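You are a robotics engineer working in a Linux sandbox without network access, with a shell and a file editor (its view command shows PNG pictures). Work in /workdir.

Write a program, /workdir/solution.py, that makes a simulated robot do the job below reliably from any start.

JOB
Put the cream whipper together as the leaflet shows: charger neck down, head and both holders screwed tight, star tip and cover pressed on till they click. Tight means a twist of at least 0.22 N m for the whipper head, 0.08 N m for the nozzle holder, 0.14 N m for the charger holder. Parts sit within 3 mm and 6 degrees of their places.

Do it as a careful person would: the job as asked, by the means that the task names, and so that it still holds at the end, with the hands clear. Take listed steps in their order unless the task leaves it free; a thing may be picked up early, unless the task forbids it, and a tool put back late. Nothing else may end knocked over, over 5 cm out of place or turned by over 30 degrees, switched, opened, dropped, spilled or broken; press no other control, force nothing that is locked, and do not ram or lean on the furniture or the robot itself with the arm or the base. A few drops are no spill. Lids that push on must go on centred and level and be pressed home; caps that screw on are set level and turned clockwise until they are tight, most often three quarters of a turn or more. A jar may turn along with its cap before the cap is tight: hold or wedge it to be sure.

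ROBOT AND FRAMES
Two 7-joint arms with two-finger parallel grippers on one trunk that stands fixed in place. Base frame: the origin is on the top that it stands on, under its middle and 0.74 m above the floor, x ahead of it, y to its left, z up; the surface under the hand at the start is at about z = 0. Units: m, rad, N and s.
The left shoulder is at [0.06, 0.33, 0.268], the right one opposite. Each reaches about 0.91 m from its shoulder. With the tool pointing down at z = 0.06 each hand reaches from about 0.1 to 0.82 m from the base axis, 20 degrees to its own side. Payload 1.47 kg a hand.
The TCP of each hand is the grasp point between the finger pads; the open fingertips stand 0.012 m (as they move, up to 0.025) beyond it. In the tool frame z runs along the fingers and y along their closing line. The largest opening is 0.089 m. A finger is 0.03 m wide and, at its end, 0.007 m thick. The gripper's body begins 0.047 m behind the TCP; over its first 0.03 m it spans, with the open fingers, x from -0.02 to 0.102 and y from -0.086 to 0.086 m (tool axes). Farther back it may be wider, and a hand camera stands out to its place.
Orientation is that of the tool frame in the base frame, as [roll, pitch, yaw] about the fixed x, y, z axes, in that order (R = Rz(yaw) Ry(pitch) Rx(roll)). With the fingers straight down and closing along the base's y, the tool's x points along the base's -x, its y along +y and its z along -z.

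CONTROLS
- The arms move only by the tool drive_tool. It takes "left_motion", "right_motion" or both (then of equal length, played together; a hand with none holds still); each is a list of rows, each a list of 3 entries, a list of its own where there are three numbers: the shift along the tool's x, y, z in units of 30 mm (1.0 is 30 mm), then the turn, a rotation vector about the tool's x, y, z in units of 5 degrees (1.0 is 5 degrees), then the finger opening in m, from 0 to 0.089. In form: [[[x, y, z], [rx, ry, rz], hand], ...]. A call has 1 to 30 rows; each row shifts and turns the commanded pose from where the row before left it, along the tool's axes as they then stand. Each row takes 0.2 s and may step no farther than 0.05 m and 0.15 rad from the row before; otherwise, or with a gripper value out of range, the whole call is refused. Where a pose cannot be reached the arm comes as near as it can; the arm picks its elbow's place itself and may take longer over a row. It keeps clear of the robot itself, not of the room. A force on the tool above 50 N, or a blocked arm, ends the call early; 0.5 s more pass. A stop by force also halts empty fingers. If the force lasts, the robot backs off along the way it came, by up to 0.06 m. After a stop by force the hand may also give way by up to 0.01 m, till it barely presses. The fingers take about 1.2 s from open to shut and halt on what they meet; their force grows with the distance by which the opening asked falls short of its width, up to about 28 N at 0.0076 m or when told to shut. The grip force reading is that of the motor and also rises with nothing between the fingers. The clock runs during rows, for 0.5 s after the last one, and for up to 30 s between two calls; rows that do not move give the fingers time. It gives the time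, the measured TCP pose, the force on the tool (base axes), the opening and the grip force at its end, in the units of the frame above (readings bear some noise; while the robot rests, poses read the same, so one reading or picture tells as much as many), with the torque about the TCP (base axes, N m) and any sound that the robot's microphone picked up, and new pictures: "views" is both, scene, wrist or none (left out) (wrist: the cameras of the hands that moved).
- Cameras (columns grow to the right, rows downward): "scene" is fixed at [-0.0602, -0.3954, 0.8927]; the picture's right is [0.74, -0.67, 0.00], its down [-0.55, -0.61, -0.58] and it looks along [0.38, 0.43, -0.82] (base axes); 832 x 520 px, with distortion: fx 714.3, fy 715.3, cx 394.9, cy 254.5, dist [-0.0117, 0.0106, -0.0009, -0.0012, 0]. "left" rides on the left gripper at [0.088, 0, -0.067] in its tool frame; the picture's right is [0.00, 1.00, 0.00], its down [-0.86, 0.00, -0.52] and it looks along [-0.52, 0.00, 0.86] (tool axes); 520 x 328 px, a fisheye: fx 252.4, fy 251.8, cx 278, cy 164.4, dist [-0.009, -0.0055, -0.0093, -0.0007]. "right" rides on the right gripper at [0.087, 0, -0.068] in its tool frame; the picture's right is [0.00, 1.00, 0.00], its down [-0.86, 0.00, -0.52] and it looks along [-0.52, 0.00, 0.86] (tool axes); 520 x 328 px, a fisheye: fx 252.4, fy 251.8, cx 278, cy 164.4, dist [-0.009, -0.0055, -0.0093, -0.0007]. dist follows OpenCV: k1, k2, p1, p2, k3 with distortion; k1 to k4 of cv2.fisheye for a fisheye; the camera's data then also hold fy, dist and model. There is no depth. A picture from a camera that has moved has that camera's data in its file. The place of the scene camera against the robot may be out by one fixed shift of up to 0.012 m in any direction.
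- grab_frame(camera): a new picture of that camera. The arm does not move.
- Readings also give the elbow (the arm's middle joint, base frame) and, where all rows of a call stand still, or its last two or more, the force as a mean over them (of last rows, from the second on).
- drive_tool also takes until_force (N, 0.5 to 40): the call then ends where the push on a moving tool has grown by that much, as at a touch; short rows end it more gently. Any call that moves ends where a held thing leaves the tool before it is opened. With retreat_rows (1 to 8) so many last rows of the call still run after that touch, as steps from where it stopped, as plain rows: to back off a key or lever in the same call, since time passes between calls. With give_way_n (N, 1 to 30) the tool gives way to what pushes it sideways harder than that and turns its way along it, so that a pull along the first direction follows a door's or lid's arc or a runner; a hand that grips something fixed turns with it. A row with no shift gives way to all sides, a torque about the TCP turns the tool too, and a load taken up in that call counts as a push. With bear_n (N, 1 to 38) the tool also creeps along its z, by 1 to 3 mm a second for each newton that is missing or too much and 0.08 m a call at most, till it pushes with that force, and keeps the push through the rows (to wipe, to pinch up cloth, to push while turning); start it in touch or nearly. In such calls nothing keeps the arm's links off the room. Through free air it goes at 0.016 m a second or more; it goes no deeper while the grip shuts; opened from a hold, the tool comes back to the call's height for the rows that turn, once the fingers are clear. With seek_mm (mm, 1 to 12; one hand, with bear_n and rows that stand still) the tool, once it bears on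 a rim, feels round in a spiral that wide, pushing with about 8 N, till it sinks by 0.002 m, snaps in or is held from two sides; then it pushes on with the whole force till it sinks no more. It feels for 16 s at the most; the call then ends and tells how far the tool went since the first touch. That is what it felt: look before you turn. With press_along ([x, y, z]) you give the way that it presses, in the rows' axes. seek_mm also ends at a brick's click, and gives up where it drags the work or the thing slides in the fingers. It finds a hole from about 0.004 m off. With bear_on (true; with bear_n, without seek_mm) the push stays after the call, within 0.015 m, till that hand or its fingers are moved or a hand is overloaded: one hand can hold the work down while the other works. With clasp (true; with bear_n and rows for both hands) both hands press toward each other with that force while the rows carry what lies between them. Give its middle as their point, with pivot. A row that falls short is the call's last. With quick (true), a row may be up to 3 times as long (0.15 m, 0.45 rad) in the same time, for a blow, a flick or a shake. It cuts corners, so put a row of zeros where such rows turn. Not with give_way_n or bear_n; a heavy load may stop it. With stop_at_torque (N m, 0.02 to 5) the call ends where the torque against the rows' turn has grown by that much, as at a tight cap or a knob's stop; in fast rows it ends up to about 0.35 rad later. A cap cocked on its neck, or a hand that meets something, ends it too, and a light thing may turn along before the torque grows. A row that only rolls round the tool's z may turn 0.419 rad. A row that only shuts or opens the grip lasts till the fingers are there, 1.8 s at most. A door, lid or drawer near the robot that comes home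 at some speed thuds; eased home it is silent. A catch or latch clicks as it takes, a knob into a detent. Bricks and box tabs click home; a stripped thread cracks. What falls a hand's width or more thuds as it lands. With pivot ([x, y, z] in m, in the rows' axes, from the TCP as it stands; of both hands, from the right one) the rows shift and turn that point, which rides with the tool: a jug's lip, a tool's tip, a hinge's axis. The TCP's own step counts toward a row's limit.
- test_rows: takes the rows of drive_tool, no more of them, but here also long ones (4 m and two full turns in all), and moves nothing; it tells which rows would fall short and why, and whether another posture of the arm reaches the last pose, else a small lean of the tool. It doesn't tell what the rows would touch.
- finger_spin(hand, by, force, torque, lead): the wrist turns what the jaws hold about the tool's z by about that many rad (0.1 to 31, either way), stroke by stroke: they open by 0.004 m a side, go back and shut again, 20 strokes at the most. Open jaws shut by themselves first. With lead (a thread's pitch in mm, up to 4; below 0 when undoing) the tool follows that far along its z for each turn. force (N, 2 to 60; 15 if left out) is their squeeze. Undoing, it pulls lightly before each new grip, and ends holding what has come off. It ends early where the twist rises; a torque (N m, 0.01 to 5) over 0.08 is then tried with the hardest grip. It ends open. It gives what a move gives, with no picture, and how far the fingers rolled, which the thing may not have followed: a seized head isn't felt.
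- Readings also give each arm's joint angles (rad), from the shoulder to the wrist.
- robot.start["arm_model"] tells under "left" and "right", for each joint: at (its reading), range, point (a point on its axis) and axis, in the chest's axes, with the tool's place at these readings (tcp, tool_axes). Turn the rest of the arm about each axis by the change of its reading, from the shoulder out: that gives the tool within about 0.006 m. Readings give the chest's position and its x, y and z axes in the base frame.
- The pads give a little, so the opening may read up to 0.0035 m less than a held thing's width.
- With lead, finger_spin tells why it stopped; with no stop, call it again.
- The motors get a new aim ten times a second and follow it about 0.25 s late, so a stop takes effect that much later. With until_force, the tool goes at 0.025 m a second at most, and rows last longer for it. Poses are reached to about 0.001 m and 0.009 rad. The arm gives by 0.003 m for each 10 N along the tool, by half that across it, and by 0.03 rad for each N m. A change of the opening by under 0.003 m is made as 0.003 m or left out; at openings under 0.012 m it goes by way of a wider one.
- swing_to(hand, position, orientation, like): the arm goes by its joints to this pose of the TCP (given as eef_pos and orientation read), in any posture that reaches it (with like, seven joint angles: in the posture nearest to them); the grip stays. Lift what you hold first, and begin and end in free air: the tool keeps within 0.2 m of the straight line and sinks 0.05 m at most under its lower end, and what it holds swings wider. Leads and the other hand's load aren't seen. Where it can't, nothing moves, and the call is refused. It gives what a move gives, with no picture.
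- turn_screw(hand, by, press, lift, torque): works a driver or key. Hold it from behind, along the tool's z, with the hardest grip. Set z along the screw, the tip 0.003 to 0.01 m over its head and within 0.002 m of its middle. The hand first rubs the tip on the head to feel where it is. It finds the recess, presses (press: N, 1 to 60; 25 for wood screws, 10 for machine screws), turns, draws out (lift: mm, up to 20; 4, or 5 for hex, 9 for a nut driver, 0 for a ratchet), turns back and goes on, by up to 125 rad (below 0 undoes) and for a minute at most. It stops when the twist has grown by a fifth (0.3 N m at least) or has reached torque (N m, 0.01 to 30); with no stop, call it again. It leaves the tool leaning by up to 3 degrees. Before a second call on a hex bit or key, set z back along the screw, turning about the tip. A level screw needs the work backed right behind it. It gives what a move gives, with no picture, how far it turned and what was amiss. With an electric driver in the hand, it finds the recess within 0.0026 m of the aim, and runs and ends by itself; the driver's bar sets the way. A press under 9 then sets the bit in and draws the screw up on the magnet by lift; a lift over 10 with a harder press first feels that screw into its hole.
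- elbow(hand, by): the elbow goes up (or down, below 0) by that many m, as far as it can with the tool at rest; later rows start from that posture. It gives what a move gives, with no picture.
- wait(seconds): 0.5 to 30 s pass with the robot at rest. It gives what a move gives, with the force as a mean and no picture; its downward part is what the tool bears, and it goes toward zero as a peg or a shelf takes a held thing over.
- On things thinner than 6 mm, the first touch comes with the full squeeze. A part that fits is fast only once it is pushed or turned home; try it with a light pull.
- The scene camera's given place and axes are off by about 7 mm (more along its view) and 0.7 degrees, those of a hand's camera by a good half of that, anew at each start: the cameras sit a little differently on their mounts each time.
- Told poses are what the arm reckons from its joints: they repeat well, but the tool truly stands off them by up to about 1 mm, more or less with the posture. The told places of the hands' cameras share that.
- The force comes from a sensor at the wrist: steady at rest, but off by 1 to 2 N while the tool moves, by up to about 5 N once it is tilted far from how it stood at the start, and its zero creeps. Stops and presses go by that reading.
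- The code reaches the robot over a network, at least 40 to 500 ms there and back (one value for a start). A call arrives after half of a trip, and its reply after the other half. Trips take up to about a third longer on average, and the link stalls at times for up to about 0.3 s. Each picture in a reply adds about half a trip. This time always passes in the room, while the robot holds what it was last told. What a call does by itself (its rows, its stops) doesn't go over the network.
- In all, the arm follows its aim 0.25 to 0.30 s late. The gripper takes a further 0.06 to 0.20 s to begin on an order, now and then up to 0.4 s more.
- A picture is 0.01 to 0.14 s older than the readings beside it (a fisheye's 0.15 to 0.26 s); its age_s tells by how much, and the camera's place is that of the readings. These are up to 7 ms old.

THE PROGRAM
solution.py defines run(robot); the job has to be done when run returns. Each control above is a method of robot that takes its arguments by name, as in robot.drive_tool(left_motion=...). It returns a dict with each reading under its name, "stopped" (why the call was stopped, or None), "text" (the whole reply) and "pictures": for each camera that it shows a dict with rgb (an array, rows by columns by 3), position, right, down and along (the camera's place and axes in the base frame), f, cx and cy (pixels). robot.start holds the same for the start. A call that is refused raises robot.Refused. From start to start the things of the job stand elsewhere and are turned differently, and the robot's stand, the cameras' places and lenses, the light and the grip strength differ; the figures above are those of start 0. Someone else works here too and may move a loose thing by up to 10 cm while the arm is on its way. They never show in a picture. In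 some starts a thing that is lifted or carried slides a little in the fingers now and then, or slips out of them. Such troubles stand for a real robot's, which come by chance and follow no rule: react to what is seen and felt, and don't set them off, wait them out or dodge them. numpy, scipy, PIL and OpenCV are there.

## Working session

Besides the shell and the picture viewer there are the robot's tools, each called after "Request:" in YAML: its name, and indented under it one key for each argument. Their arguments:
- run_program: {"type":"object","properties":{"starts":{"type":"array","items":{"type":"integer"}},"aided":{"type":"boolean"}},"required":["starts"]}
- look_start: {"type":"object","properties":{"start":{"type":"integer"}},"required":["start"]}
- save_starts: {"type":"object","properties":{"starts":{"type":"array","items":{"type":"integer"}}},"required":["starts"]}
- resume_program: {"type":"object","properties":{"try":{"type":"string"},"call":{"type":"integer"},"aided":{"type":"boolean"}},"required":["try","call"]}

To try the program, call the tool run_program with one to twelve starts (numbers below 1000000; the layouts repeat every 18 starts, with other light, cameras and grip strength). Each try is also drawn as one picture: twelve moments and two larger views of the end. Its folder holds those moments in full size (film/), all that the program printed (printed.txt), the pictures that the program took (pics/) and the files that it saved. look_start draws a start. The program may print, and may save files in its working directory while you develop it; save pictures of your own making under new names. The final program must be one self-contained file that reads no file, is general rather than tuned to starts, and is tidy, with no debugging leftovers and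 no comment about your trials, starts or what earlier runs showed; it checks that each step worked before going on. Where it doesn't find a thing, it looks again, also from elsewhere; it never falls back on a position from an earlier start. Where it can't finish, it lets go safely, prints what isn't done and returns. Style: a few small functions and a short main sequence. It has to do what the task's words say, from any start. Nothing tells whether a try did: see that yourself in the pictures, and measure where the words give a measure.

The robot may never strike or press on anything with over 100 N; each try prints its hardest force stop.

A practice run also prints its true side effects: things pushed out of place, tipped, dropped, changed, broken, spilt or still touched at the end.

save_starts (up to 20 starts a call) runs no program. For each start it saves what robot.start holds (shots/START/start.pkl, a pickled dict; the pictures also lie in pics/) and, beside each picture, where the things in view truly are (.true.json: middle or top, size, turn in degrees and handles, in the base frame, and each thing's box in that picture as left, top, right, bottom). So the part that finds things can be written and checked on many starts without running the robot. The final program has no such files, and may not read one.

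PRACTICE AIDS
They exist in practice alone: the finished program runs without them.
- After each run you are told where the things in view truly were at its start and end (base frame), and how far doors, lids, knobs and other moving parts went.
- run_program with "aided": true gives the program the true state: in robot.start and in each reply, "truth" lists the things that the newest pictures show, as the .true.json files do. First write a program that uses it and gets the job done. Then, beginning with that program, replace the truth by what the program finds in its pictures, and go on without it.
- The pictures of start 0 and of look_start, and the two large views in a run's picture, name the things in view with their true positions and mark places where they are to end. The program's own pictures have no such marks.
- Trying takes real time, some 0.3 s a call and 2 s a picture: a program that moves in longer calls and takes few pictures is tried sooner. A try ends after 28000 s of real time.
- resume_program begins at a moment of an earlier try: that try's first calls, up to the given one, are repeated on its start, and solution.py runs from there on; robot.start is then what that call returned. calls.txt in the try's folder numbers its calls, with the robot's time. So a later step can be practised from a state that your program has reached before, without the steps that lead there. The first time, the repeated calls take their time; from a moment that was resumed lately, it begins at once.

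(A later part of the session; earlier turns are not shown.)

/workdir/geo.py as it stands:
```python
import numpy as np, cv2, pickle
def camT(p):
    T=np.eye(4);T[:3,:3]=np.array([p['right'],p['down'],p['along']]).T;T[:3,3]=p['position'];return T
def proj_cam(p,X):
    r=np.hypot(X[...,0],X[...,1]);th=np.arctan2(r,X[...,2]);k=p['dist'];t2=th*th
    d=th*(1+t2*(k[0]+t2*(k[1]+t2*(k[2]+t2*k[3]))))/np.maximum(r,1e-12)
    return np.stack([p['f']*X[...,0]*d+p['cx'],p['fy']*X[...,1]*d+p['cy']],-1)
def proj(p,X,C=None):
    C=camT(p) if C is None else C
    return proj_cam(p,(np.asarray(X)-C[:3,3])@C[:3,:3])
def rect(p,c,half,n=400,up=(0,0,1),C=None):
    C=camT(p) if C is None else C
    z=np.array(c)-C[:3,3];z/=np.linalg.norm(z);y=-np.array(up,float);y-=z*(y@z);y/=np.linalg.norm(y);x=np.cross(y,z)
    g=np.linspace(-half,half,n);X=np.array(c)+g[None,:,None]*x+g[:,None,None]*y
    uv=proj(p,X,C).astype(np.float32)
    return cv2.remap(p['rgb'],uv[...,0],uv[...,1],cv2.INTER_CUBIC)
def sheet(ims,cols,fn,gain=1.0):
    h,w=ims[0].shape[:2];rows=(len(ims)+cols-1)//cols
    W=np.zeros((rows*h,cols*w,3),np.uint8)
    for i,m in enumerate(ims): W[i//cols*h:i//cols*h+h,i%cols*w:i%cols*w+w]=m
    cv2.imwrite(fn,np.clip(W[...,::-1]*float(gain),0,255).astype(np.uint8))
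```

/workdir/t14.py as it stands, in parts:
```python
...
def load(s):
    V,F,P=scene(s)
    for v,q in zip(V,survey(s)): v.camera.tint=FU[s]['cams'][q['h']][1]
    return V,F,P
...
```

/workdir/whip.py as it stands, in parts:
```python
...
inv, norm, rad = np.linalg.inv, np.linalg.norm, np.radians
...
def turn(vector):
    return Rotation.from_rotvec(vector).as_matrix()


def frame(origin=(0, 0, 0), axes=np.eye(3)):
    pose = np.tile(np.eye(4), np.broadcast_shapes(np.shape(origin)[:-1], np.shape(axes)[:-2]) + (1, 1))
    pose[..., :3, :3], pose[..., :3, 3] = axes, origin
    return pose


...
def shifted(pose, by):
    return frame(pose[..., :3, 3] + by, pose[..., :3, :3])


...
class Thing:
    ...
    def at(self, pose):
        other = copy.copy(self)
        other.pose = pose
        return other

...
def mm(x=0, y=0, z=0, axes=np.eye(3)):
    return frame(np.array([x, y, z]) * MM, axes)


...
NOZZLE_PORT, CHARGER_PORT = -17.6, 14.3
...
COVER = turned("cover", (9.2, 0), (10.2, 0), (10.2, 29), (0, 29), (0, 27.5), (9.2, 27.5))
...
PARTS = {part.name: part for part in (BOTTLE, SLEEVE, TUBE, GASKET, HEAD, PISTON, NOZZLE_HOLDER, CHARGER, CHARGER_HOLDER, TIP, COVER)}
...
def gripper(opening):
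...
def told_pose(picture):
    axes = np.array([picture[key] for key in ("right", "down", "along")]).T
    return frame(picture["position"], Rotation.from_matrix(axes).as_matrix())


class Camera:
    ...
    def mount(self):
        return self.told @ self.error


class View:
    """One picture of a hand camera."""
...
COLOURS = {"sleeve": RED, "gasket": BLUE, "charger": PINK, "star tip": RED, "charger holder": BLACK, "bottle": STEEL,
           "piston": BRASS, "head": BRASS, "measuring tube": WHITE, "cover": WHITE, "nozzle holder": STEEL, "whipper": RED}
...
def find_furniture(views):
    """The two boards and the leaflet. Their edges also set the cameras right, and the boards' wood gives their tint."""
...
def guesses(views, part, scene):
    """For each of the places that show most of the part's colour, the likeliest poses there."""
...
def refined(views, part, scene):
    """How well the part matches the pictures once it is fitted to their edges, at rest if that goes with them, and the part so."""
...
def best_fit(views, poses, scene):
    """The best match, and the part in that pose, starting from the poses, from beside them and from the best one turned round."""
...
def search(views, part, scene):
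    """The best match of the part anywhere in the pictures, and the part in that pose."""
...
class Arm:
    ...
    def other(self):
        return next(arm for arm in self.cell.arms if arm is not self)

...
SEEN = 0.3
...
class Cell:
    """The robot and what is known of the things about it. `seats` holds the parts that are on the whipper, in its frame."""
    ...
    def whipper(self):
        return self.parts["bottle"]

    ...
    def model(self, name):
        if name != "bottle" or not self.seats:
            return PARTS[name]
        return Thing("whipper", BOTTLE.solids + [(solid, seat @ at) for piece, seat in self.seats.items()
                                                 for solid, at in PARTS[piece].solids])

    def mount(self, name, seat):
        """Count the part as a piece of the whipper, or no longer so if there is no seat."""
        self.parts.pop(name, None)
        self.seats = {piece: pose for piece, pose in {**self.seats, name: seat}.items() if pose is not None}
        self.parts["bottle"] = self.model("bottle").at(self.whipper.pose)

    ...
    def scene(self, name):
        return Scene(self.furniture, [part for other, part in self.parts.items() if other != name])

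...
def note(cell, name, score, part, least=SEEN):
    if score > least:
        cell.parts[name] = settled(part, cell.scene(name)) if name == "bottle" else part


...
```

View /workdir/runs/052_start1006/film.png

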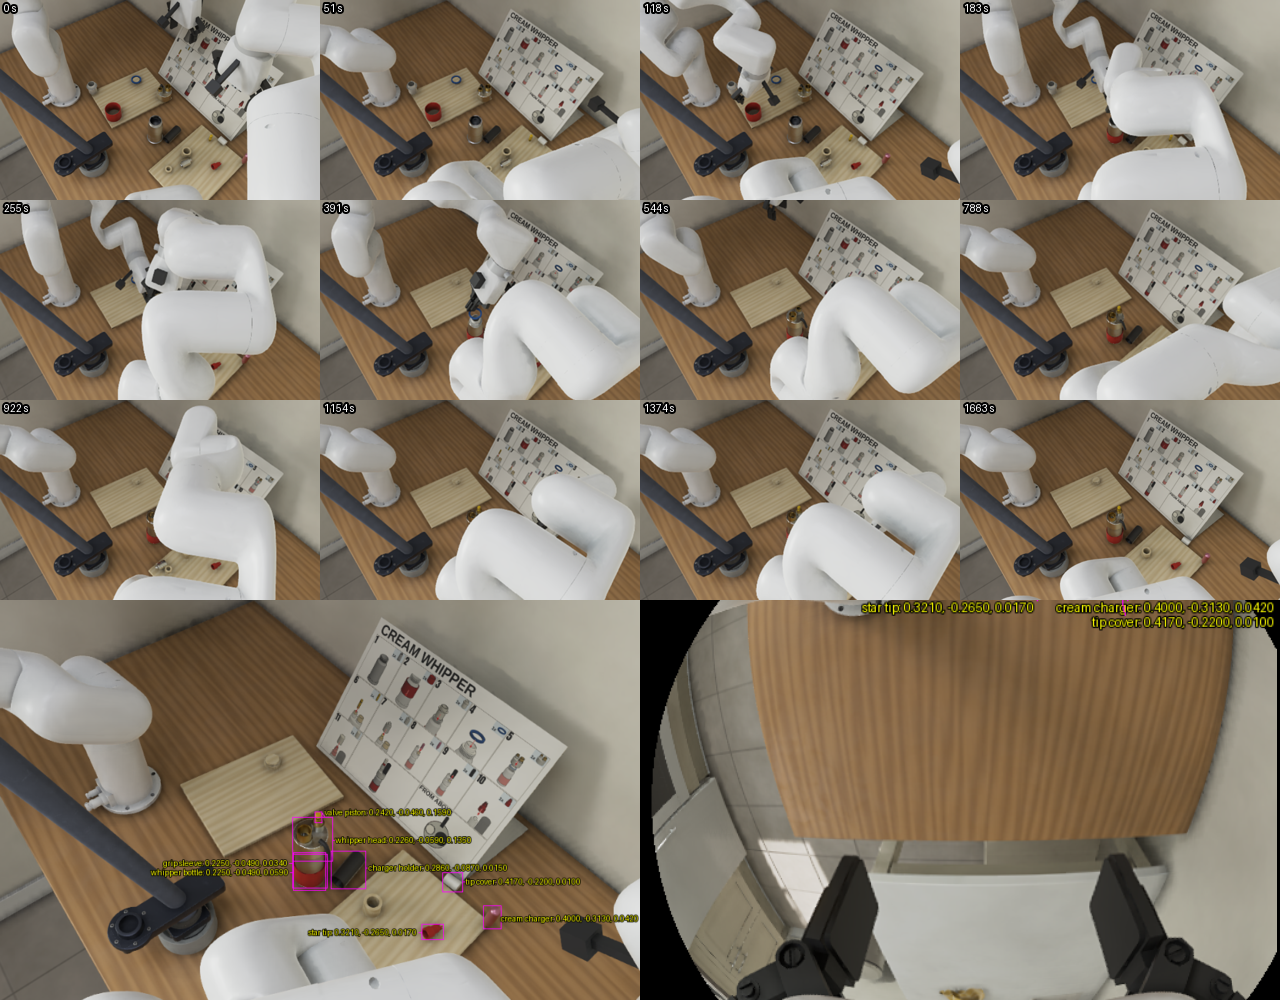

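```bash
cd /workdir && ls runs/052_start1006/pics | grep png | tr '\n' ' ' | cut -c1-3000; echo; awk '$2>590 && $2<800' runs/052_start1006/calls.txt | cut -c1-110 | head -150 | paste - - - | column -t -s$'\t'
```

```text
000_left.png 000_right.png 000_scene.png 006_left.png 009_left.png 013_left.png 016_left.png 020_left.png 023_left.png 027_left.png 030_left.png 039_right.png 043_right.png 046_right.png 050_right.png 054_right.png 057_right.png 061_right.png 064_right.png 068_right.png 072_right.png 075_right.png 083_left.png 086_left.png 091_left.png 101_right.png 116_right.png 118_left.png 121_right.png 124_left.png 129_right.png 131_left.png 139_left.png 142_left.png 147_left.png 158_right.png 172_right.png 175_left.png 178_right.png 180_left.png 204_right.png 206_left.png 215_left.png 218_left.png 223_left.png 228_left.png 246_left.png 250_left.png 254_left.png 259_left.png 275_left.png 277_right.png 280_left.png 282_right.png 285_left.png 287_right.png 292_left.png 294_right.png 308_right.png 333_right.png 337_right.png 341_right.png 348_left.png 352_left.png 355_left.png 360_left.png 374_left.png 376_right.png 379_left.png 381_right.png 386_left.png 388_right.png 401_left.png 410_right.png 460_right.png 464_right.png 468_right.png 472_right.png 475_right.png 478_right.png 484_right.png 497_right.png 499_left.png 502_right.png 504_left.png 507_right.png 509_left.png 514_right.png 517_left.png 525_right.png 529_right.png 534_right.png 546_left.png 561_right.png 564_right.png 569_right.png 576_left.png 579_left.png 583_left.png 586_left.png 589_left.png 592_left.png 595_left.png 598_left.png 605_right.png 608_right.png 611_right.png 615_right.png 619_right.png 622_right.png 625_right.png 628_right.png 633_right.png 636_right.png 647_left.png 661_right.png 665_right.png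 670_right.png 673_right.png 678_right.png 681_right.png 693_left.png 706_right.png 709_right.png 714_right.png 718_right.png 723_right.png 726_right.png 738_left.png 752_right.png 755_right.png 760_right.png 763_right.png 768_right.png 771_right.png 782_left.png 796_right.png 799_right.png 804_right.png 808_right.png 813_right.png 816_right.png 824_left.png 839_right.png 842_right.png 847_right.png 850_right.png 855_right.png 858_right.png 868_left.png 882_right.png 885_right.png 890_right.png 893_right.png 898_right.png 901_right.png 912_left.png 
bash: column: command not found
```

```bash
cd /workdir && cat > sheet.py <<'EOF'
import sys, cv2, numpy as np, glob
d, out, cols = sys.argv[1], sys.argv[2], int(sys.argv[3])
ims=[]
for n in sys.argv[4:]:
    f=glob.glob(f'{d}/pics/{int(n):03d}_*.png')[0]
    im=cv2.resize(cv2.imread(f),(520,328)); cv2.putText(im,f.split('/')[-1],(5,18),0,0.6,(0,255,255),2); ims.append(im)
while len(ims)%cols: ims.append(np.zeros_like(ims[0]))
cv2.imwrite(out,np.vstack([np.hstack(ims[i:i+cols]) for i in range(0,len(ims),cols)]))
EOF
python3 sheet.py runs/052_start1006 v/s.png 3 534 546 561 564 569 576 579 583 586 589 592 595; python3 sheet.py runs/052_start1006 v/s2.png 3 598 605 608 611 615 619 622 625 628 633 636 647; awk '$1>505 && $1<560' runs/052_start1006/calls.txt | cut -c1-60 | tr '\n' ';'
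```

```text
506 828.4 s swing_to;507 830.5 s swing_to;508 833.1 s swing_to;509 835.5 s swing_to;510 836.6 s wait;511 836.7 s grab_frame;512 839.0 s swing_to;513 840.1 s wait;514 840.4 s grab_frame;515 842.7 s swing_to;516 844.8 s swing_to;517 845.8 s swing_to;518 846.9 s wait;519 847.2 s grab_frame;520 859.4 s swing_to;521 862.1 s swing_to;522 864.4 s drive_tool;523 866.5 s swing_to;524 868.7 s swing_to;525 869.9 s wait;526 870.0 s grab_frame;527 871.5 s swing_to;528 872.7 s wait;529 872.8 s grab_frame;530 875.3 s swing_to;531 876.4 s wait;532 876.5 s grab_frame;533 878.0 s swing_to;534 879.1 s wait;535 879.2 s grab_frame;536 881.4 s swing_to;537 882.5 s wait;538 882.6 s grab_frame;539 884.6 s swing_to;540 885.8 s wait;541 885.9 s grab_frame;542 888.8 s swing_to;543 889.9 s wait;544 890.0 s grab_frame;545 892.2 s swing_to;546 893.3 s wait;547 893.4 s grab_frame;548 896.0 s swing_to;549 898.6 s swing_to;550 901.1 s swing_to;551 902.4 s swing_to;552 904.5 s swing_to;553 905.6 s wait;554 905.8 s grab_frame;555 908.3 s swing_to;556 909.4 s wait;557 909.5 s grab_frame;558 911.3 s swing_to;559 912.4 s wait;
```

View /workdir/v/s.png

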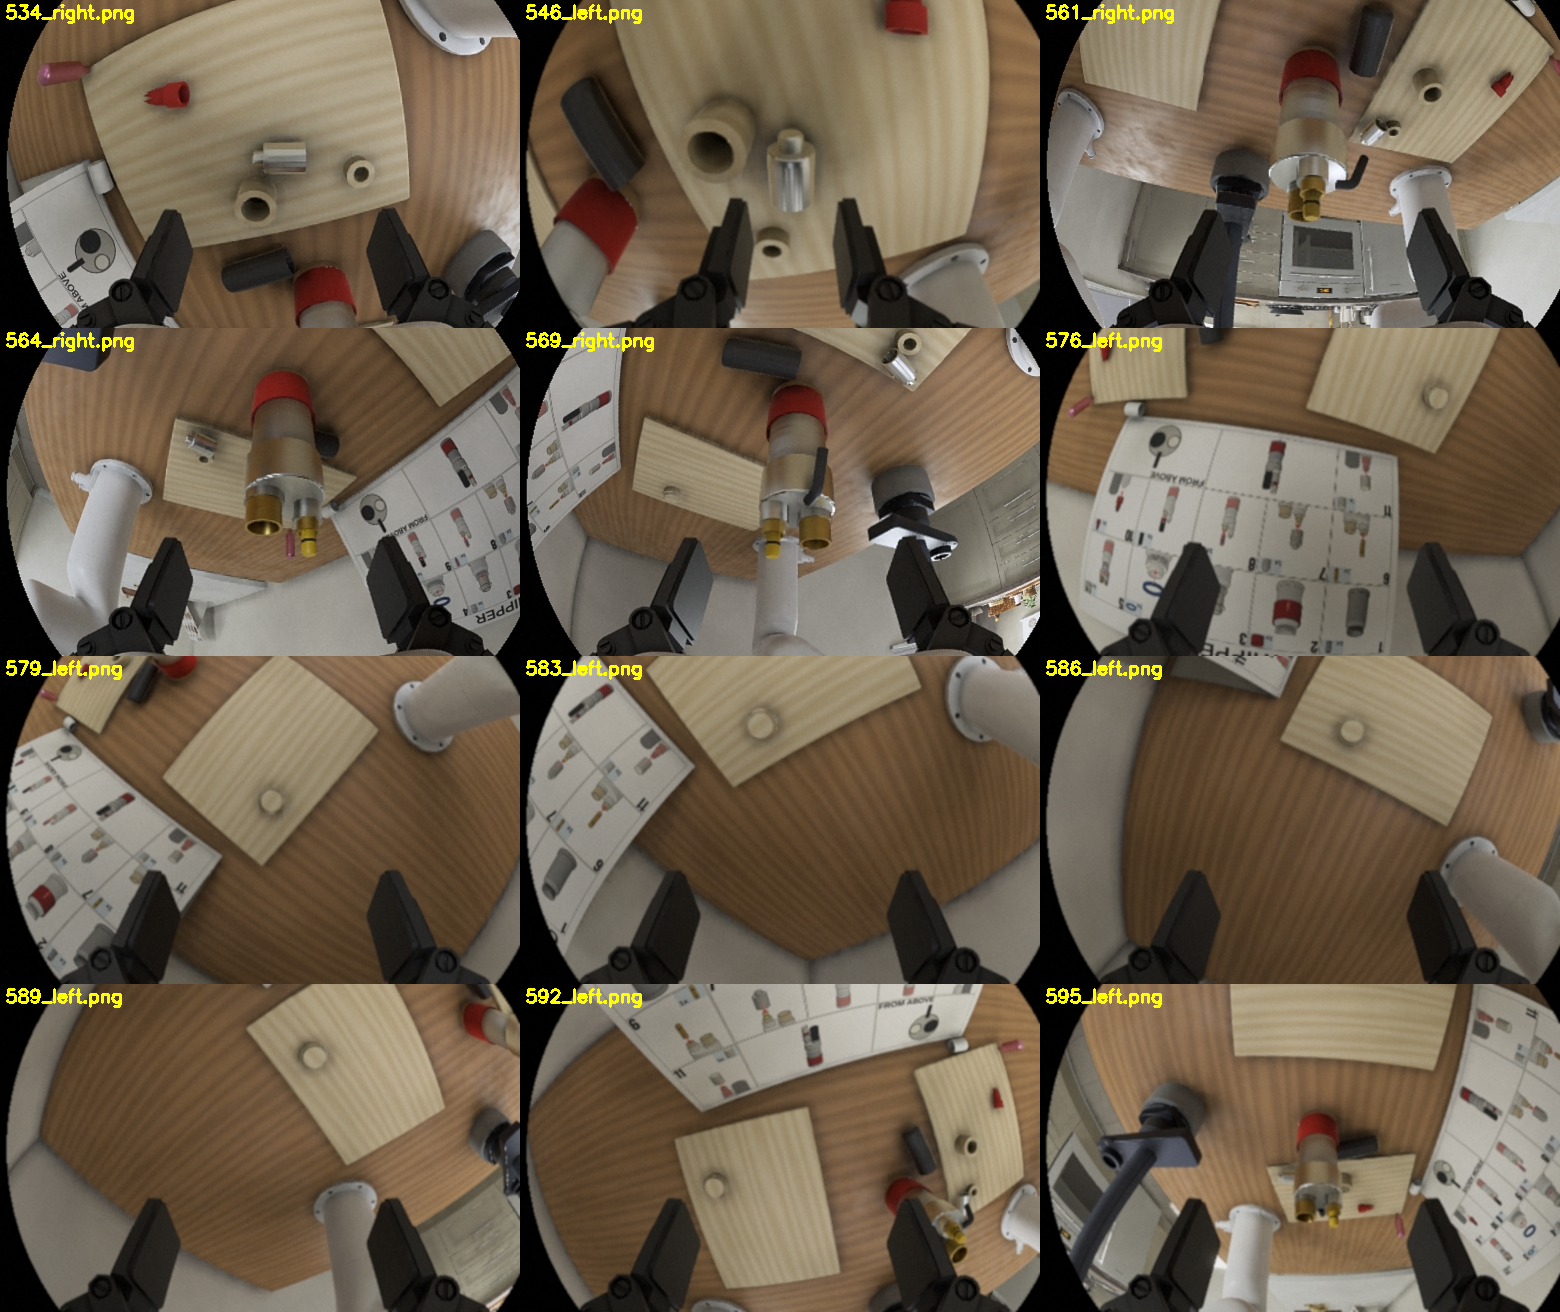

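View /workdir/v/s2.png

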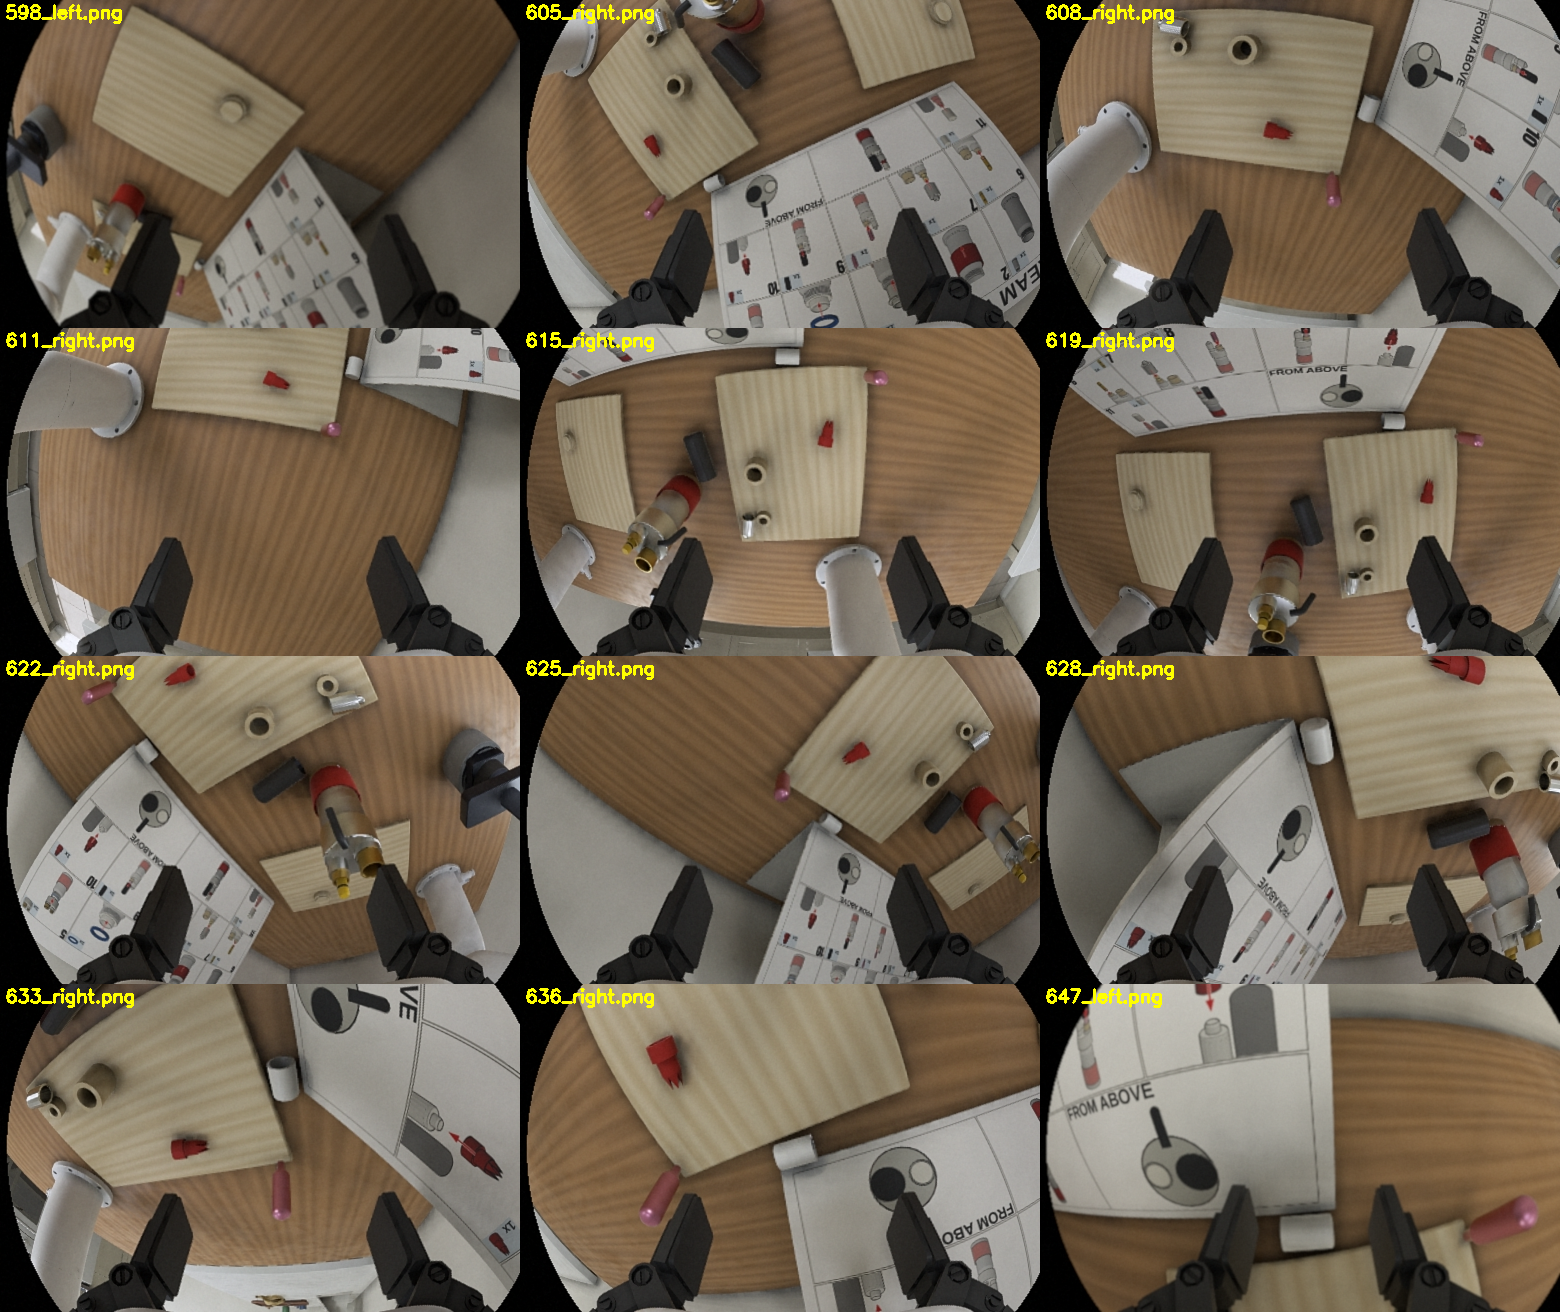

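```bash
cd /workdir && cat covset.py; cat runs/052_start1006/pics/628_right.json | cut -c1-600; cat covfeat.py | head -40; cat data.py | head -60
```

```text
import pickle,sys,warnings,re,glob,json,os
warnings.simplefilter('ignore')
sys.path.insert(0,'/workdir')
from whip import *
def view_of(f,cell):
    j=json.load(open(f[:-4]+'.json'));j={k:np.array(v) if isinstance(v,list) else v for k,v in j.items()}
    j['rgb']=cv2.imread(f)[...,::-1].copy();arm=cell.arms['right' in os.path.basename(f)]
    tool=told_pose(j)@inv(arm.camera.told)
    return View(j,arm.camera,gripper(89).at(tool),gripper(89).at(arm.other.home))
def reviews(run,name):
    log=open(run+'/log.txt').read();ck=f"{run}/ck_{name.replace(' ','_')}.pkl"
    if not os.path.exists(ck): return
    cell=pickle.load(open(ck,'rb'))[0]
    pics=sorted((int(os.path.basename(f).split('_')[0]),f) for f in glob.glob(run+'/pics/*.png') if 'scene' not in f)
    for m in re.finditer(rf'#(\d+) review {name} ',log):
        n=int(m[1]);k=sum(int(a)<n for a in re.findall(r'#(\d+) \S+ \S+ look wait',open(run+'/calls_full.txt').read()));fs=[f for j,f in pics if j>0][:k][-3:]
        at=re.findall(rf'note {name} [\d.]+ at\[([^\]]*)\]',log[:m.start()])[-1]
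        nxt=re.search(rf'find_in_hand {name} [^|]*tilt\d+/(\d+)|review {name}',log[m.end():])
        yield n,cell,[view_of(f,cell) for f in fs],np.array(at.split(),float)*MM,(nxt and nxt[1] and int(nxt[1])<90)
if __name__=='__main__':
    out=[]
    for run in sorted(glob.glob('runs/049_start*')):
        for name in ('cover','charger holder'):
            for n,cell,views,at,right in reviews(run,name):
                p=cell.parts[name]
                if norm(p.centre-at)<0.01: s,p=best_fit(views,[p],cell.scene(name))
                else: s,p=best_fit(views,[w.at(shifted(w.pose,at*[1,1,0])) for w in lies(p)[1:13]],cell.scene(name))
                print(run[5:],name,n,round(s,2),np.round(p.axis,1),right,round(mouth_darkness(views,p),2),flush=True)
                if right is not None:
                    out.append((run,name,n,[(v.lens,v.camera,v.hand.pose) for v in views],(p if right else turned_round(p)[0]).pose))
    pickle.dump(out,open('covset.pkl','wb'))
{"position": [0.4014, -0.3058, 0.1693], "right": [-0.9845, 0.1751, -0.0037], "down": [0.1112, 0.6419, 0.7587], "along": [0.1353, 0.7466, -0.6515], "f": 252.4, "cx": 278.0, "cy": 164.4, "fy": 251.8, "dist": [-0.009, -0.0055, -0.0093, -0.0007], "model": "fisheye", "age_s": 0.181}
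import pickle,sys,warnings
warnings.simplefilter('ignore')
sys.path.insert(0,'/workdir')
from whip import *
D=pickle.load(open('covset.pkl','rb'));rows=[]
for run,name,n,vs,pose in D:
    if name!=sys.argv[1]: continue
    views=[View(l,c,gripper(89).at(h),gripper(89).at(mm(0,0,2000))) for l,c,h in vs];part=PARTS[name].at(pose);sol=part.solids[0][0]
    txt='';ims=[]
    for tag,z,out in (('MOUTH',0,-part.axis),('top',sol.height,part.axis)):
        disc=place(pose,np.vstack([Lathe.ring(r*sol.radius,z,MM) for r in (0.2,0.45,0.65)]));end=disc.mean(0);txt+=f' | {tag}'
        for v in views:
            f=unit(v.eye-end)@out
            if f>0.15:
                H=v.sample(v.hues,v.pixel(disc));L=H[:,2];W=v.sample(v.hues,v.pixel(part.centre));txt+=f' f{f:.2f} cool{(H.mean(0)-W)@[-1,1,0]:.2f} sd{L.std():.2f};'
    for v in views:
        u=v.pixel(part.centre);ims.append(cv2.resize(cv2.getRectSubPix(v.lens['rgb'][...,::-1].copy(),(64,64),tuple(map(float,u))),None,fx=3,fy=3,interpolation=cv2.INTER_CUBIC))
        m=(v.pixel(pose[:3,3]-0.008*part.axis)-u)*3+96;cv2.circle(ims[-1],tuple(m.astype(int).tolist()),3,(0,0,255),-1)
    rows.append(np.hstack(ims));print(run[9:],n,txt)
rows+=[rows[0]*0]*(len(rows)%2)
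cv2.imwrite('v/cov.png',np.vstack([np.hstack(rows[k:k+2]) for k in range(0,len(rows),2)]))
import pickle,json,glob,numpy as np
def survey(s): return pickle.load(open(glob.glob(f'/workdir/runs/00[67]_start{s}/data.pkl')[0],'rb'))
def truth(s):
    d={}
    for t in json.load(open(f'/workdir/shots/{s}/pics/000_scene.true.json'))['things']:
        n=t['name']
        if n=='drying board': n='left board' if t['size'][2]<0.03 else 'right board'
        d[n]=t
    return d
```

Request:
save_starts:
  starts: [1001,1002,1003,1004,1005,1006,1007,1008,1009,1010]

```text
shots/1001: start.pkl, pics/000_scene.true.json, pics/000_right.true.json, pics/000_left.true.json
shots/1002: start.pkl, pics/000_scene.true.json, pics/000_right.true.json, pics/000_left.true.json
shots/1003: start.pkl, pics/000_scene.true.json, pics/000_right.true.json, pics/000_left.true.json
shots/1004: start.pkl, pics/000_scene.true.json, pics/000_right.true.json, pics/000_left.true.json
shots/1005: start.pkl, pics/000_scene.true.json, pics/000_right.true.json, pics/000_left.true.json
shots/1006: start.pkl, pics/000_scene.true.json, pics/000_right.true.json, pics/000_left.true.json
shots/1007: start.pkl, pics/000_scene.true.json, pics/000_right.true.json, pics/000_left.true.json
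shots/1008: start.pkl, pics/000_scene.true.json, pics/000_right.true.json, pics/000_left.true.json
shots/1009: start.pkl, pics/000_scene.true.json, pics/000_right.true.json, pics/000_left.true.json
shots/1010: start.pkl, pics/000_scene.true.json, pics/000_right.true.json, pics/000_left.true.json
```

```bash
cd /workdir && cat devrun.py; cat stub.py; cat lg.sh; du -sh runs; df -h . | tail -1
```

```text
# development wrapper around whip.py: log, overlays, checkpoints
import os
for k in('OMP_NUM_THREADS','OPENBLAS_NUM_THREADS','MKL_NUM_THREADS'): os.environ[k]='1'
import resource,sys,time,pickle,traceback,warnings
sys.path.insert(0,'/workdir')
import numpy as np,cv2
cv2.setNumThreads(1)
import whip as W
from whip import *
from dev import overlay,TN
import geo
np.set_printoptions(precision=1,suppress=True,linewidth=200)
NT={v.name:k for k,v in TN.items()}
S=dict(n=0,cell=None,pic=0,truth={},verbose=False,t=0)
def P(*a): print(*a,flush=True)
def caller(skip=('call','drive','line','grip','swing','go','rise','park','descend')):
    return next((f.name for f in traceback.extract_stack()[::-1] if 'whip.py' in f.filename and f.name not in skip and f.name[0]!='<'),'?')
class Rec:
    def __init__(s,robot): s.r=robot;s.start=robot.start;s.Refused=robot.Refused;s.full=open('calls_full.txt','w',buffering=1)
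    def __getattr__(s,name):
        f=getattr(s.r,name)
        def call(**k):
            S['n']+=1
            if time.time()-S['w0']>S.get('cap',1e9): P('CAP');raise SystemExit
            try: r=f(**k)
            except s.Refused as e: P(f"  #{S['n']} {name} REFUSED {e} like{np.round(k.get('like',0),2).tolist()} from{np.round(S['cell'].state[k.get('hand','left')+'_joint angles'],2).tolist()}");raise
            S['t']=r.get('time',S['t'])
            for t in (r.get('truth') or []): S['truth'][t['name']]=t
            if name=='grab_frame': return r
            h=k.get('hand') or ('left' if 'left_motion' in k else 'right')
            opt={a:(np.round(b,2).tolist() if np.ndim(b) else b) for a,b in k.items() if 'motion' not in a and a not in('hand','like','position','orientation')}
            known=('stops so far','time','left_','right_','chest','joint','left joints allow','right joints allow','truth','head pan')
            extra=' / '.join(l for l in r['text'].split('\n') if l.strip() and not l.startswith(known))
            line=f"  #{S['n']} {r['time']:.0f}s w{time.time()-S['w0']:.0f} {caller()} {name[:5]} {h[0]} {opt or ''} p{np.array(r[h+'_eef_pos'])*1e3} F{np.round(r[h+'_ft_force'],1)} Mz{r[h+'_ft_torque'][2]:.3f} o{r[h+'_opening']*1e3:.1f} g{r[h+'_gripper_force']:.0f} j7 {r[h+'_joint angles'][6]:.2f} {extra[:300]}"
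            s.full.write(line+'\n')
            if extra and not('torque' in extra and caller()=='wind_on') and not(caller()=='dab' and 'force on the tool' in extra): P(line)
            return r
        return call
def err(part):
    t=S['truth'].get(NT.get('bottle' if part.name=='whipper' else part.name))
    if not t: return ''
    c=place(part.pose,(PARTS['bottle'] if part.name=='whipper' else part).middle[None])[0]
    return f" err{(c-t['centre'])*1e3} tilt{np.degrees(np.arccos(part.axis[2].clip(-1,1))):.0f}/{t['tilt']}"
def sheet(tag,views,things,half=0.05,others=()):
    S['pic']+=1
    try:
        c=things[0].centre;ims=[overlay(v,things,c,half,300,others) for v in views[:4]]
        geo.sheet(ims,len(ims),f"o{S['n']:04d}_{tag.replace(' ','_')}.jpg")
    except Exception as e: P('sheet failed',e)
def wrap(name,after=None,before=None,owner=W):
    o=getattr(owner,name)
    def f(*a,**k):
        if before: before(*a,**k)
        t=time.process_time();r=o(*a,**k)
        if after: after(r,time.process_time()-t,*a,**k)
        return r
    setattr(owner,name,f)
def a_note(r,dt,cell,name,score,part,least=SEEN):
    if part is None: return P(f'   note {name} none')
    if caller(('note',))=='review' and name!=S.get('reviewing') and score>least and 'err' in err(part) and norm(place(part.pose,part.middle[None])[0]-S['truth'][NT[name]]['centre'])<0.003: return
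    P(f"   note {name} {score:.2f}{'' if score>least else ' REJ'} at{part.centre*1e3}{err(part)}")
wrap('note',a_note)
def a_review(r,dt,cell,views,name):
    P(f"  #{S['n']} review {name} cpu{dt:.0f}")
    if name in cell.parts: sheet('rev_'+name,views,[cell.parts[name]],max(0.04,cell.parts[name].size*1.2),cell.things)
wrap('review',a_review,lambda cell,views,name:S.update(reviewing=name))
wrap('survey',lambda r,dt,*a,**k:P(f"  #{S['n']} survey cpu{dt:.0f}"))
ofit=W.fit
def fit_(views,loose,*a,**k):
    who=sys._getframe(1).f_code.co_name
    if who not in('sight','find_in_hand','inspect'): return ofit(views,loose,*a,**k)
    b=[t.pose for t in loose];r=ofit(views,loose,*a,**k);th=list(loose)
    if who=='inspect' and len(th)==1: return r
    if who=='sight' and r[0]>0.35 and norm(th[0].pose[:3,3]-b[0][:3,3])<0.002: return r
    txt=' | '.join(f"{t.name} {m:.2f} d{(t.pose[:3,3]-p[:3,3])*1e3}{err(t)}" for t,m,p in zip(th,r,b))
    if len(th)==2: rel=inv(th[1].pose)@th[0].pose;txt+=f" rel{rel[:3,3]*1e3} tilt{np.degrees(np.arccos(th[0].axis[2].clip(-1,1))):.1f}"
    P(f"  #{S['n']} {who} {txt}")
    sheet(who+'_'+th[0].name,views,th,max(0.04,th[0].size*1.2),S['cell'].furniture)
    return r
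W.fit=fit_
def b_find(arm,views):
    S['before']=arm.carried[0].pose
    try: pickle.dump(dict(views=[(v.lens,v.camera,v.hand.pose,round(arm.cell.arms[k if arm.side=='left' else 1-k].reading('opening')*1e3)) for k,v in enumerate(views)],offset=views[1].offset,grasped=arm.grasped,pose=arm.pose,load=(arm.load.name,arm.load.pose),seats=arm.cell.seats,whipper=arm.cell.whipper.pose,truth=S['truth']),open(f"lu{S['n']:04d}.pkl",'wb'))
    except Exception as e: P('dump failed',e)
def a_find(r,dt,arm,views):
    d=inv(S['before'])@r.pose;a=np.degrees(np.arccos(d[2,2].clip(-1,1)))
    if a>2 or norm(d[:3,3])>0.003: P(f"   in hand moved {d[:3,3]*1e3} {a:.0f}deg")
wrap('find_in_hand',a_find,b_find)
def a_plan(r,dt,cell,part,holds,goals):
    if not r: return P(f'   plan {part.name} none cpu{dt:.0f}')
    h=inv(part.pose)@r[1]@frame(fingertip(r[2]*MM)*Z)
    P(f'   plan {part.name} {r[0].side} lean{np.degrees(np.arccos(-h[2,2].clip(-1,1))):.0f} z{h[2,3]*1e3:.0f} w{r[2]:.0f}+{r[3]-r[2]:.0f} cpu{dt:.0f}')
wrap('plan_grasp',a_plan)
wrap('pick',lambda r,dt,part,*a:P(f"  #{S['n']} picked {part.name} o{r.reading('opening')*1e3:.1f}"))
wrap('lower',lambda r,dt,arm,step:P(f"  #{S['n']} lower {r} z{(arm.carried[0].pose[2,3]-arm.cell.whipper.pose[2,3])*1e3:.1f} F{arm.reading('ft_force')}"))
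wrap('push',lambda r,dt,arm,most,e:P(f"  #{S['n']} push<{most} clicked {arm.cell.clicked} z{arm.pose[2,3]*1e3:.1f}"))
wrap('wind_on',lambda r,dt,arm,*a:P(f"  #{S['n']} t{S['t']:.0f} stroke {r} z{arm.pose[2,3]*1e3:.1f} o{arm.reading('opening')*1e3:.1f} roll {arm.roll(arm.posture):.2f} free{np.degrees(arm.cell.free_thread):.0f} Mz{arm.reading('ft_torque')[2]-a[1]:.3f}"))
for n in('put_down','unpeg','shift_aside','take_stock','press_home','screw_tight'): wrap(n,None,lambda *a,n=n:P(f"  #{S['n']} > {n}"))
wrap('route',lambda r,dt,a,g,e:(dt>4 or not len(r)) and P(f'   route{e} {a.side} cpu{dt:.0f} n{len(r)} {caller(("route","go"))}'),owner=W.Arm)
def tinit(e,*a):
    P(f"  #{S['n']} TROUBLE {a[0][:150]} <"+'>'.join(f'{f.name}' for f in traceback.extract_stack()[:-1] if 'whip.py' in f.filename)[-80:]+'>');Exception.__init__(e,*a)
W.Trouble.__init__=tinit
def checkpoint(cell,name):
    rb=cell.robot;cell.robot=None;st=cell.state;cell.state={k:v for k,v in st.items() if k!='pictures'}
    pickle.dump((cell,S['n'],S['truth']),open(f"ck_{name.replace(' ','_')}.pkl",'wb'));cell.robot=rb;cell.state=st
def b_fit(cell,step):
    checkpoint(cell,step.name);P(f"=== {step.name} #{S['n']} t{S['t']:.0f} wall{time.time()-S['w0']:.0f}")
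    if step.name==S.get('until'): raise SystemExit
wrap('fit_part',None,b_fit)
def run(robot,resume=None,until=None,cap=6500):
    S['cap']=cap
    sys.stdout=open('log.txt','w',buffering=1);sys.stderr=sys.stdout;S['w0']=time.time();S['until']=until;rb=Rec(robot);init=W.Cell.__init__
    def cinit(c,r):
        if resume:
            old,S['n'],S['truth']=pickle.load(open(resume,'rb'));c.__dict__.update(old.__dict__);c.robot=r;c.state=robot.start
            for a in c.arms: a.cell=c;a.__dict__.setdefault('barred',[])
        else: init(c,r)
        S['cell']=c
    W.Cell.__init__=cinit
    if resume:
        W.get_bearings=lambda c:None;name=resume.split('ck_')[1][:-4].replace('_',' ');W.STEPS[:]=W.STEPS[[s.name for s in W.STEPS].index(name):]
    try: W.run(rb)
    except SystemExit: pass
    except Exception: traceback.print_exc(file=sys.stdout)
    P('TILTS '+' '.join(f"{n}:{t['tilt']}" for n,t in S['truth'].items() if n in TN))
    P(f"END #{S['n']} t{S['t']:.0f} wall{time.time()-S['w0']:.0f} cpu{time.process_time():.0f} rss{resource.getrusage(resource.RUSAGE_SELF).ru_maxrss//1024}")
def restore(robot,ck,n=0):
    sys.stdout=open('log.txt','w',buffering=1);sys.stderr=sys.stdout;S['w0']=time.time()
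    c,S['n'],S['truth']=pickle.load(open(ck,'rb'));c.robot=Rec(robot);c.state=robot.start;S['cell']=c;S['n']=n or S['n']
    for a in c.arms: a.opening=a.reading('opening')
    return c
def tr(name):
    t=S['truth'][NT.get(name,name)];return np.array(t['centre']),t['tilt'],t['size']
import sys; sys.path.insert(0,'/workdir')
import devrun
def run(robot): devrun.run(robot)
#!/bin/bash
# lg.sh RUN START [width] [pattern to start from]
grep -v 'head pan, tilt: [^/]*$' /workdir/runs/$1_start$2/log.txt | sed -n "/${4:-.}/,\$p" | sed 's/stopped in row \([0-9]*\) ([a-z ]*): \(.\{0,24\}\)[^/]*/STOP\1 \2/; s/\[ */[/g; s/  */ /g' | cut -c1-${3:-170}
3.5G	runs
/dev/vda        252G  5.1G   77G   7% /
```

```bash
cd /workdir && cat > offl.py <<'EOF'
import os
for k in('OMP_NUM_THREADS','OPENBLAS_NUM_THREADS','MKL_NUM_THREADS'): os.environ[k]='1'
import pickle,sys,warnings,glob,json
warnings.simplefilter('ignore')
sys.path.insert(0,'/workdir')
import whip as W
from whip import *
np.set_printoptions(precision=1,suppress=True,linewidth=200)
def view_of(f,cell,opening=89):
    j=json.load(open(f[:-4]+'.json'));j={k:np.array(v) if isinstance(v,list) else v for k,v in j.items()}
    j['rgb']=cv2.imread(f)[...,::-1].copy();arm=cell.arms['right' in os.path.basename(f)]
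    tool=told_pose(j)@inv(arm.camera.told)
    return View(j,arm.camera,gripper(opening).at(tool),gripper(89).at(arm.other.home))
def pics(run): return sorted((int(os.path.basename(f).split('_')[0]),f) for f in glob.glob(run+'/pics/*.png') if 'scene' not in f and not os.path.basename(f).startswith('000'))
class R:
    def __init__(s,start): s.start=pickle.load(open(f'shots/{start}/start.pkl','rb'))
def first(run,start):
    f=f'{run}/first.pkl'
    if os.path.exists(f): return pickle.load(open(f,'rb'))
    cell=Cell(R(start));views=[view_of(f,cell) for n,f in pics(run)[:16]]
    cell.furniture=find_furniture(views)
    for name in [n for n in COLOURS if n in PARTS]:
        s,p=search(views,cell.model(name),cell.scene(name));note(cell,name,s,p,SEEN-0.05);print(name,round(s,2),p.centre*1e3,p.axis)
    cell.robot=None;cell.state={k:v for k,v in cell.state.items() if k!='pictures'}
    pickle.dump(cell,open(f'{run}/first.pkl','wb'));return cell
def V(run,cell,*ns): P=dict(pics(run));return [view_of(P[n],cell) for n in ns]
EOF
cat > t40.py <<'EOF'
from offl import *
run='runs/052_start1006';cell=first(run,1006)
EOF
time python3 t40.py; python3 sheet.py runs/052_start1006 v/s.png 3 39 46 54 472 475 478 484 525 529
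```

```text
sleeve 0.59 [158.  117.2  32. ] [-0. -0.  1.]
gasket 0.57 [327.5 204.8  20.2] [-0.  0.  1.]
charger 0.56 [ 400.6 -313.2   41.5] [-0.  0.  1.]
star tip 0.53 [ 321.1 -265.    17.8] [ 1.  -0.2 -0.1]
charger holder 0.7 [280.8 -81.3  15.7] [1.  0.1 0. ]
bottle 0.55 [226.2 -49.9  60.7] [ 0. -0.  1.]
piston 0.62 [ 372.1 -182.    27.4] [-0. -0.  1.]
head 0.42 [373.4  82.8  38.3] [0. 0. 1.]
measuring tube 0.45 [156.  267.2  34.5] [-0.  0.  1.]
cover 0.78 [ 403.1 -213.7   19.8] [ 0.1 -1.  -0. ]
nozzle holder 0.32 [ 244.  -194.9   21. ] [ 1.  -0.2 -0. ]
real	0m34.998s
user	0m34.613s
sys	0m0.448s
```

View /workdir/v/s.png

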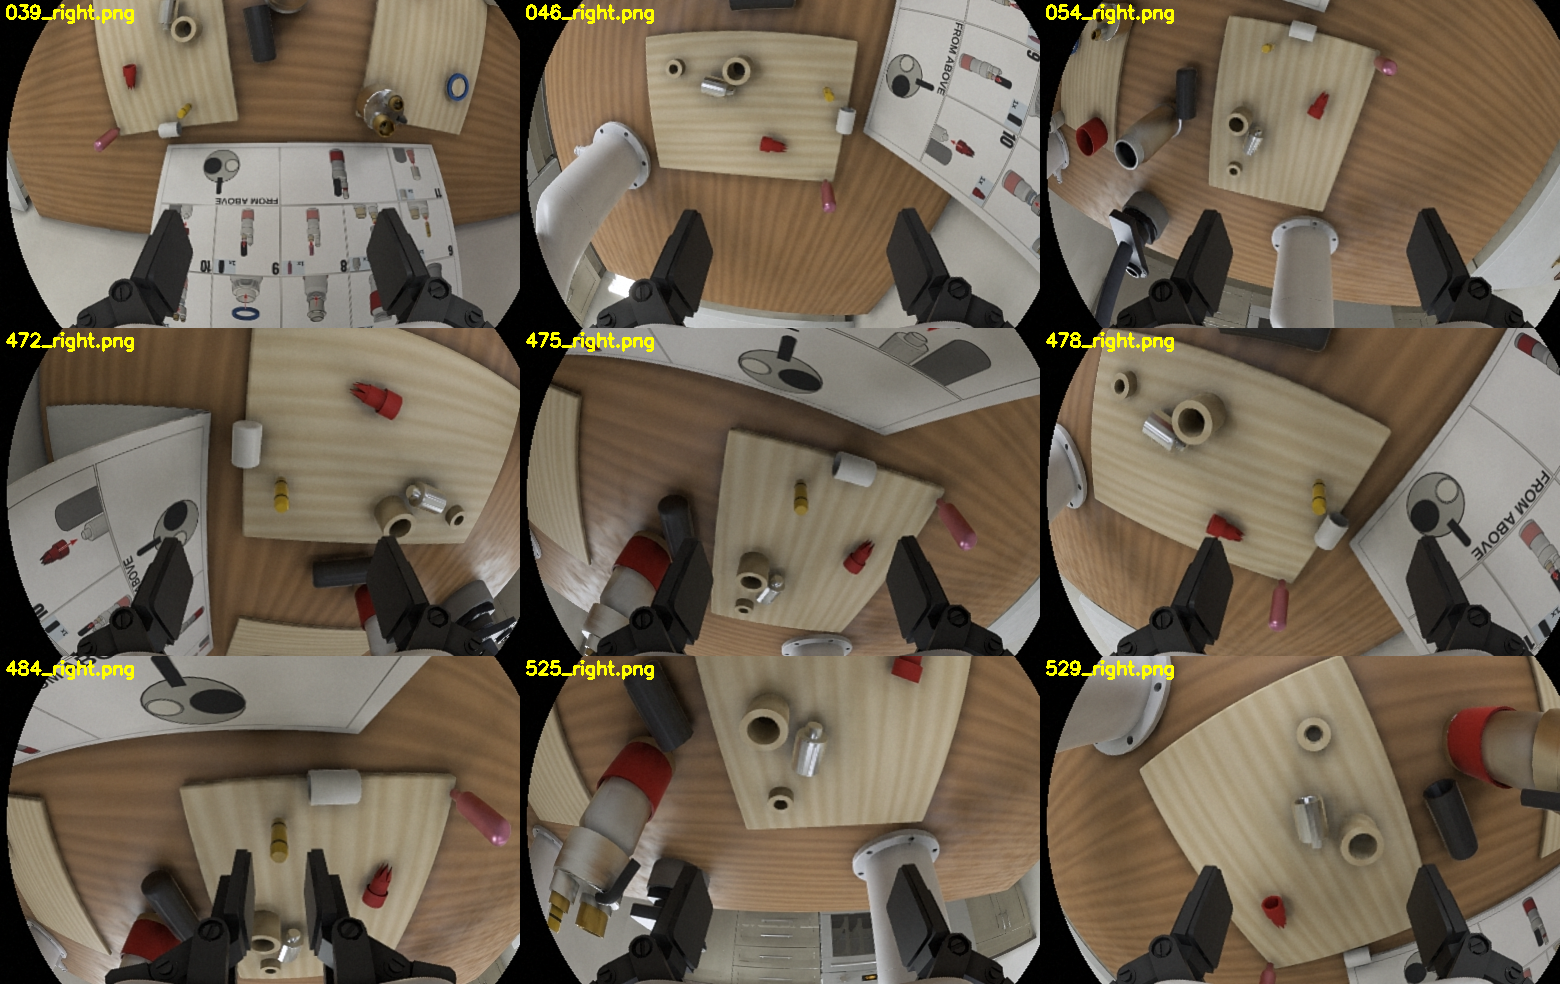

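```bash
cd /workdir && cat > t40.py <<'EOF'
from offl import *
import time
run='runs/052_start1006';cell=first(run,1006)
for n,z in (('sleeve',11.7),('measuring tube',82.6),('gasket',120),('head',107)): cell.mount(n,mm(0,0,z))
cell.mount('piston',mm(NOZZLE_PORT,0,140));cell.whipper.pose=frame([0.225,-0.049,0],turn(rad(188)*Z))
cell.parts.pop('nozzle holder')
sv=V(run,cell,576,579,583,586,589,592,595,598,605,608,611,615,619,622,625)
def cands(views,name):
    part,scene=cell.model(name),cell.scene(name)
    for poses in itertools.islice(guesses(views,part,scene),6):
        s,p=best_fit(views,poses,scene);print('  ',name,round(s,2),p.centre*1e3,p.axis)
t=time.time();cands(sv,'nozzle holder');print(time.time()-t)
s,p=search(sv,cell.model('nozzle holder'),cell.scene('nozzle holder'))
cv=V(run,cell,628,633,636)
s,p=best_fit(cv,[p],cell.scene('nozzle holder'));print('close nh',s,p.centre*1e3,p.axis)
q=COVER.at(shifted(p.pose,p.centre-COVER.at(p.pose).centre))
s,q=best_fit(cv,[q],cell.scene('cover'));print('close cover',s,q.centre*1e3,q.axis)
print('old cover',refined(sv,cell.parts['cover'],cell.scene('cover'))[0])
cell.parts['cover']=q
cands(sv,'nozzle holder')
print('whipper views');cands(V(run,cell,561,564,569),'nozzle holder')
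EOF
time python3 t40.py
```

```text
   nozzle holder 0.44 [ 418.7 -206.5   10.9] [0. 1. 0.]
   nozzle holder 0.39 [ 168.8 -150.5   20.5] [-1.   0.2  0. ]
3.135701894760132
close nh 0.3963109796132546 [ 419.3 -215.2   10.7] [-0.1 -1.   0. ]
close cover 0.6443646749740588 [ 420.1 -210.7   11.2] [-0. -1. -0.]
old cover 0.1505201234161292
   nozzle holder 0.39 [ 168.8 -150.5   20.5] [-1.   0.2  0. ]
whipper views
   nozzle holder 0.37 [ 169.  -151.8   19.8] [-1.   0.2  0. ]
   nozzle holder 0.16 [  46.  -391.    11.1] [-1.   0.2 -0. ]
real	0m10.768s
user	0m10.649s
sys	0m0.168s
```

```bash
cd /workdir && cat > ends.py <<'EOF'
import sys,cv2,numpy as np,glob,re
ims=[]
for d in sorted(glob.glob(f'runs/{sys.argv[1]}_start*')):
    im=cv2.imread(d+'/film.png')[600:,:640]; im=cv2.resize(im,(512,320)); cv2.putText(im,d[5:],(5,18),0,0.6,(0,255,255),2); ims.append(im)
while len(ims)%3: ims.append(ims[0]*0)
cv2.imwrite('v/ends.png',np.vstack([np.hstack(ims[i:i+3]) for i in range(0,len(ims),3)]))
EOF
python3 ends.py 052; grep -n -i "stop" runs/052_start1004/calls.txt | head; cat runs/052_start1004/printed.txt
```

```text
Trouble with the gasket: the gasket has not gone home.
The whipper is put together.
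```

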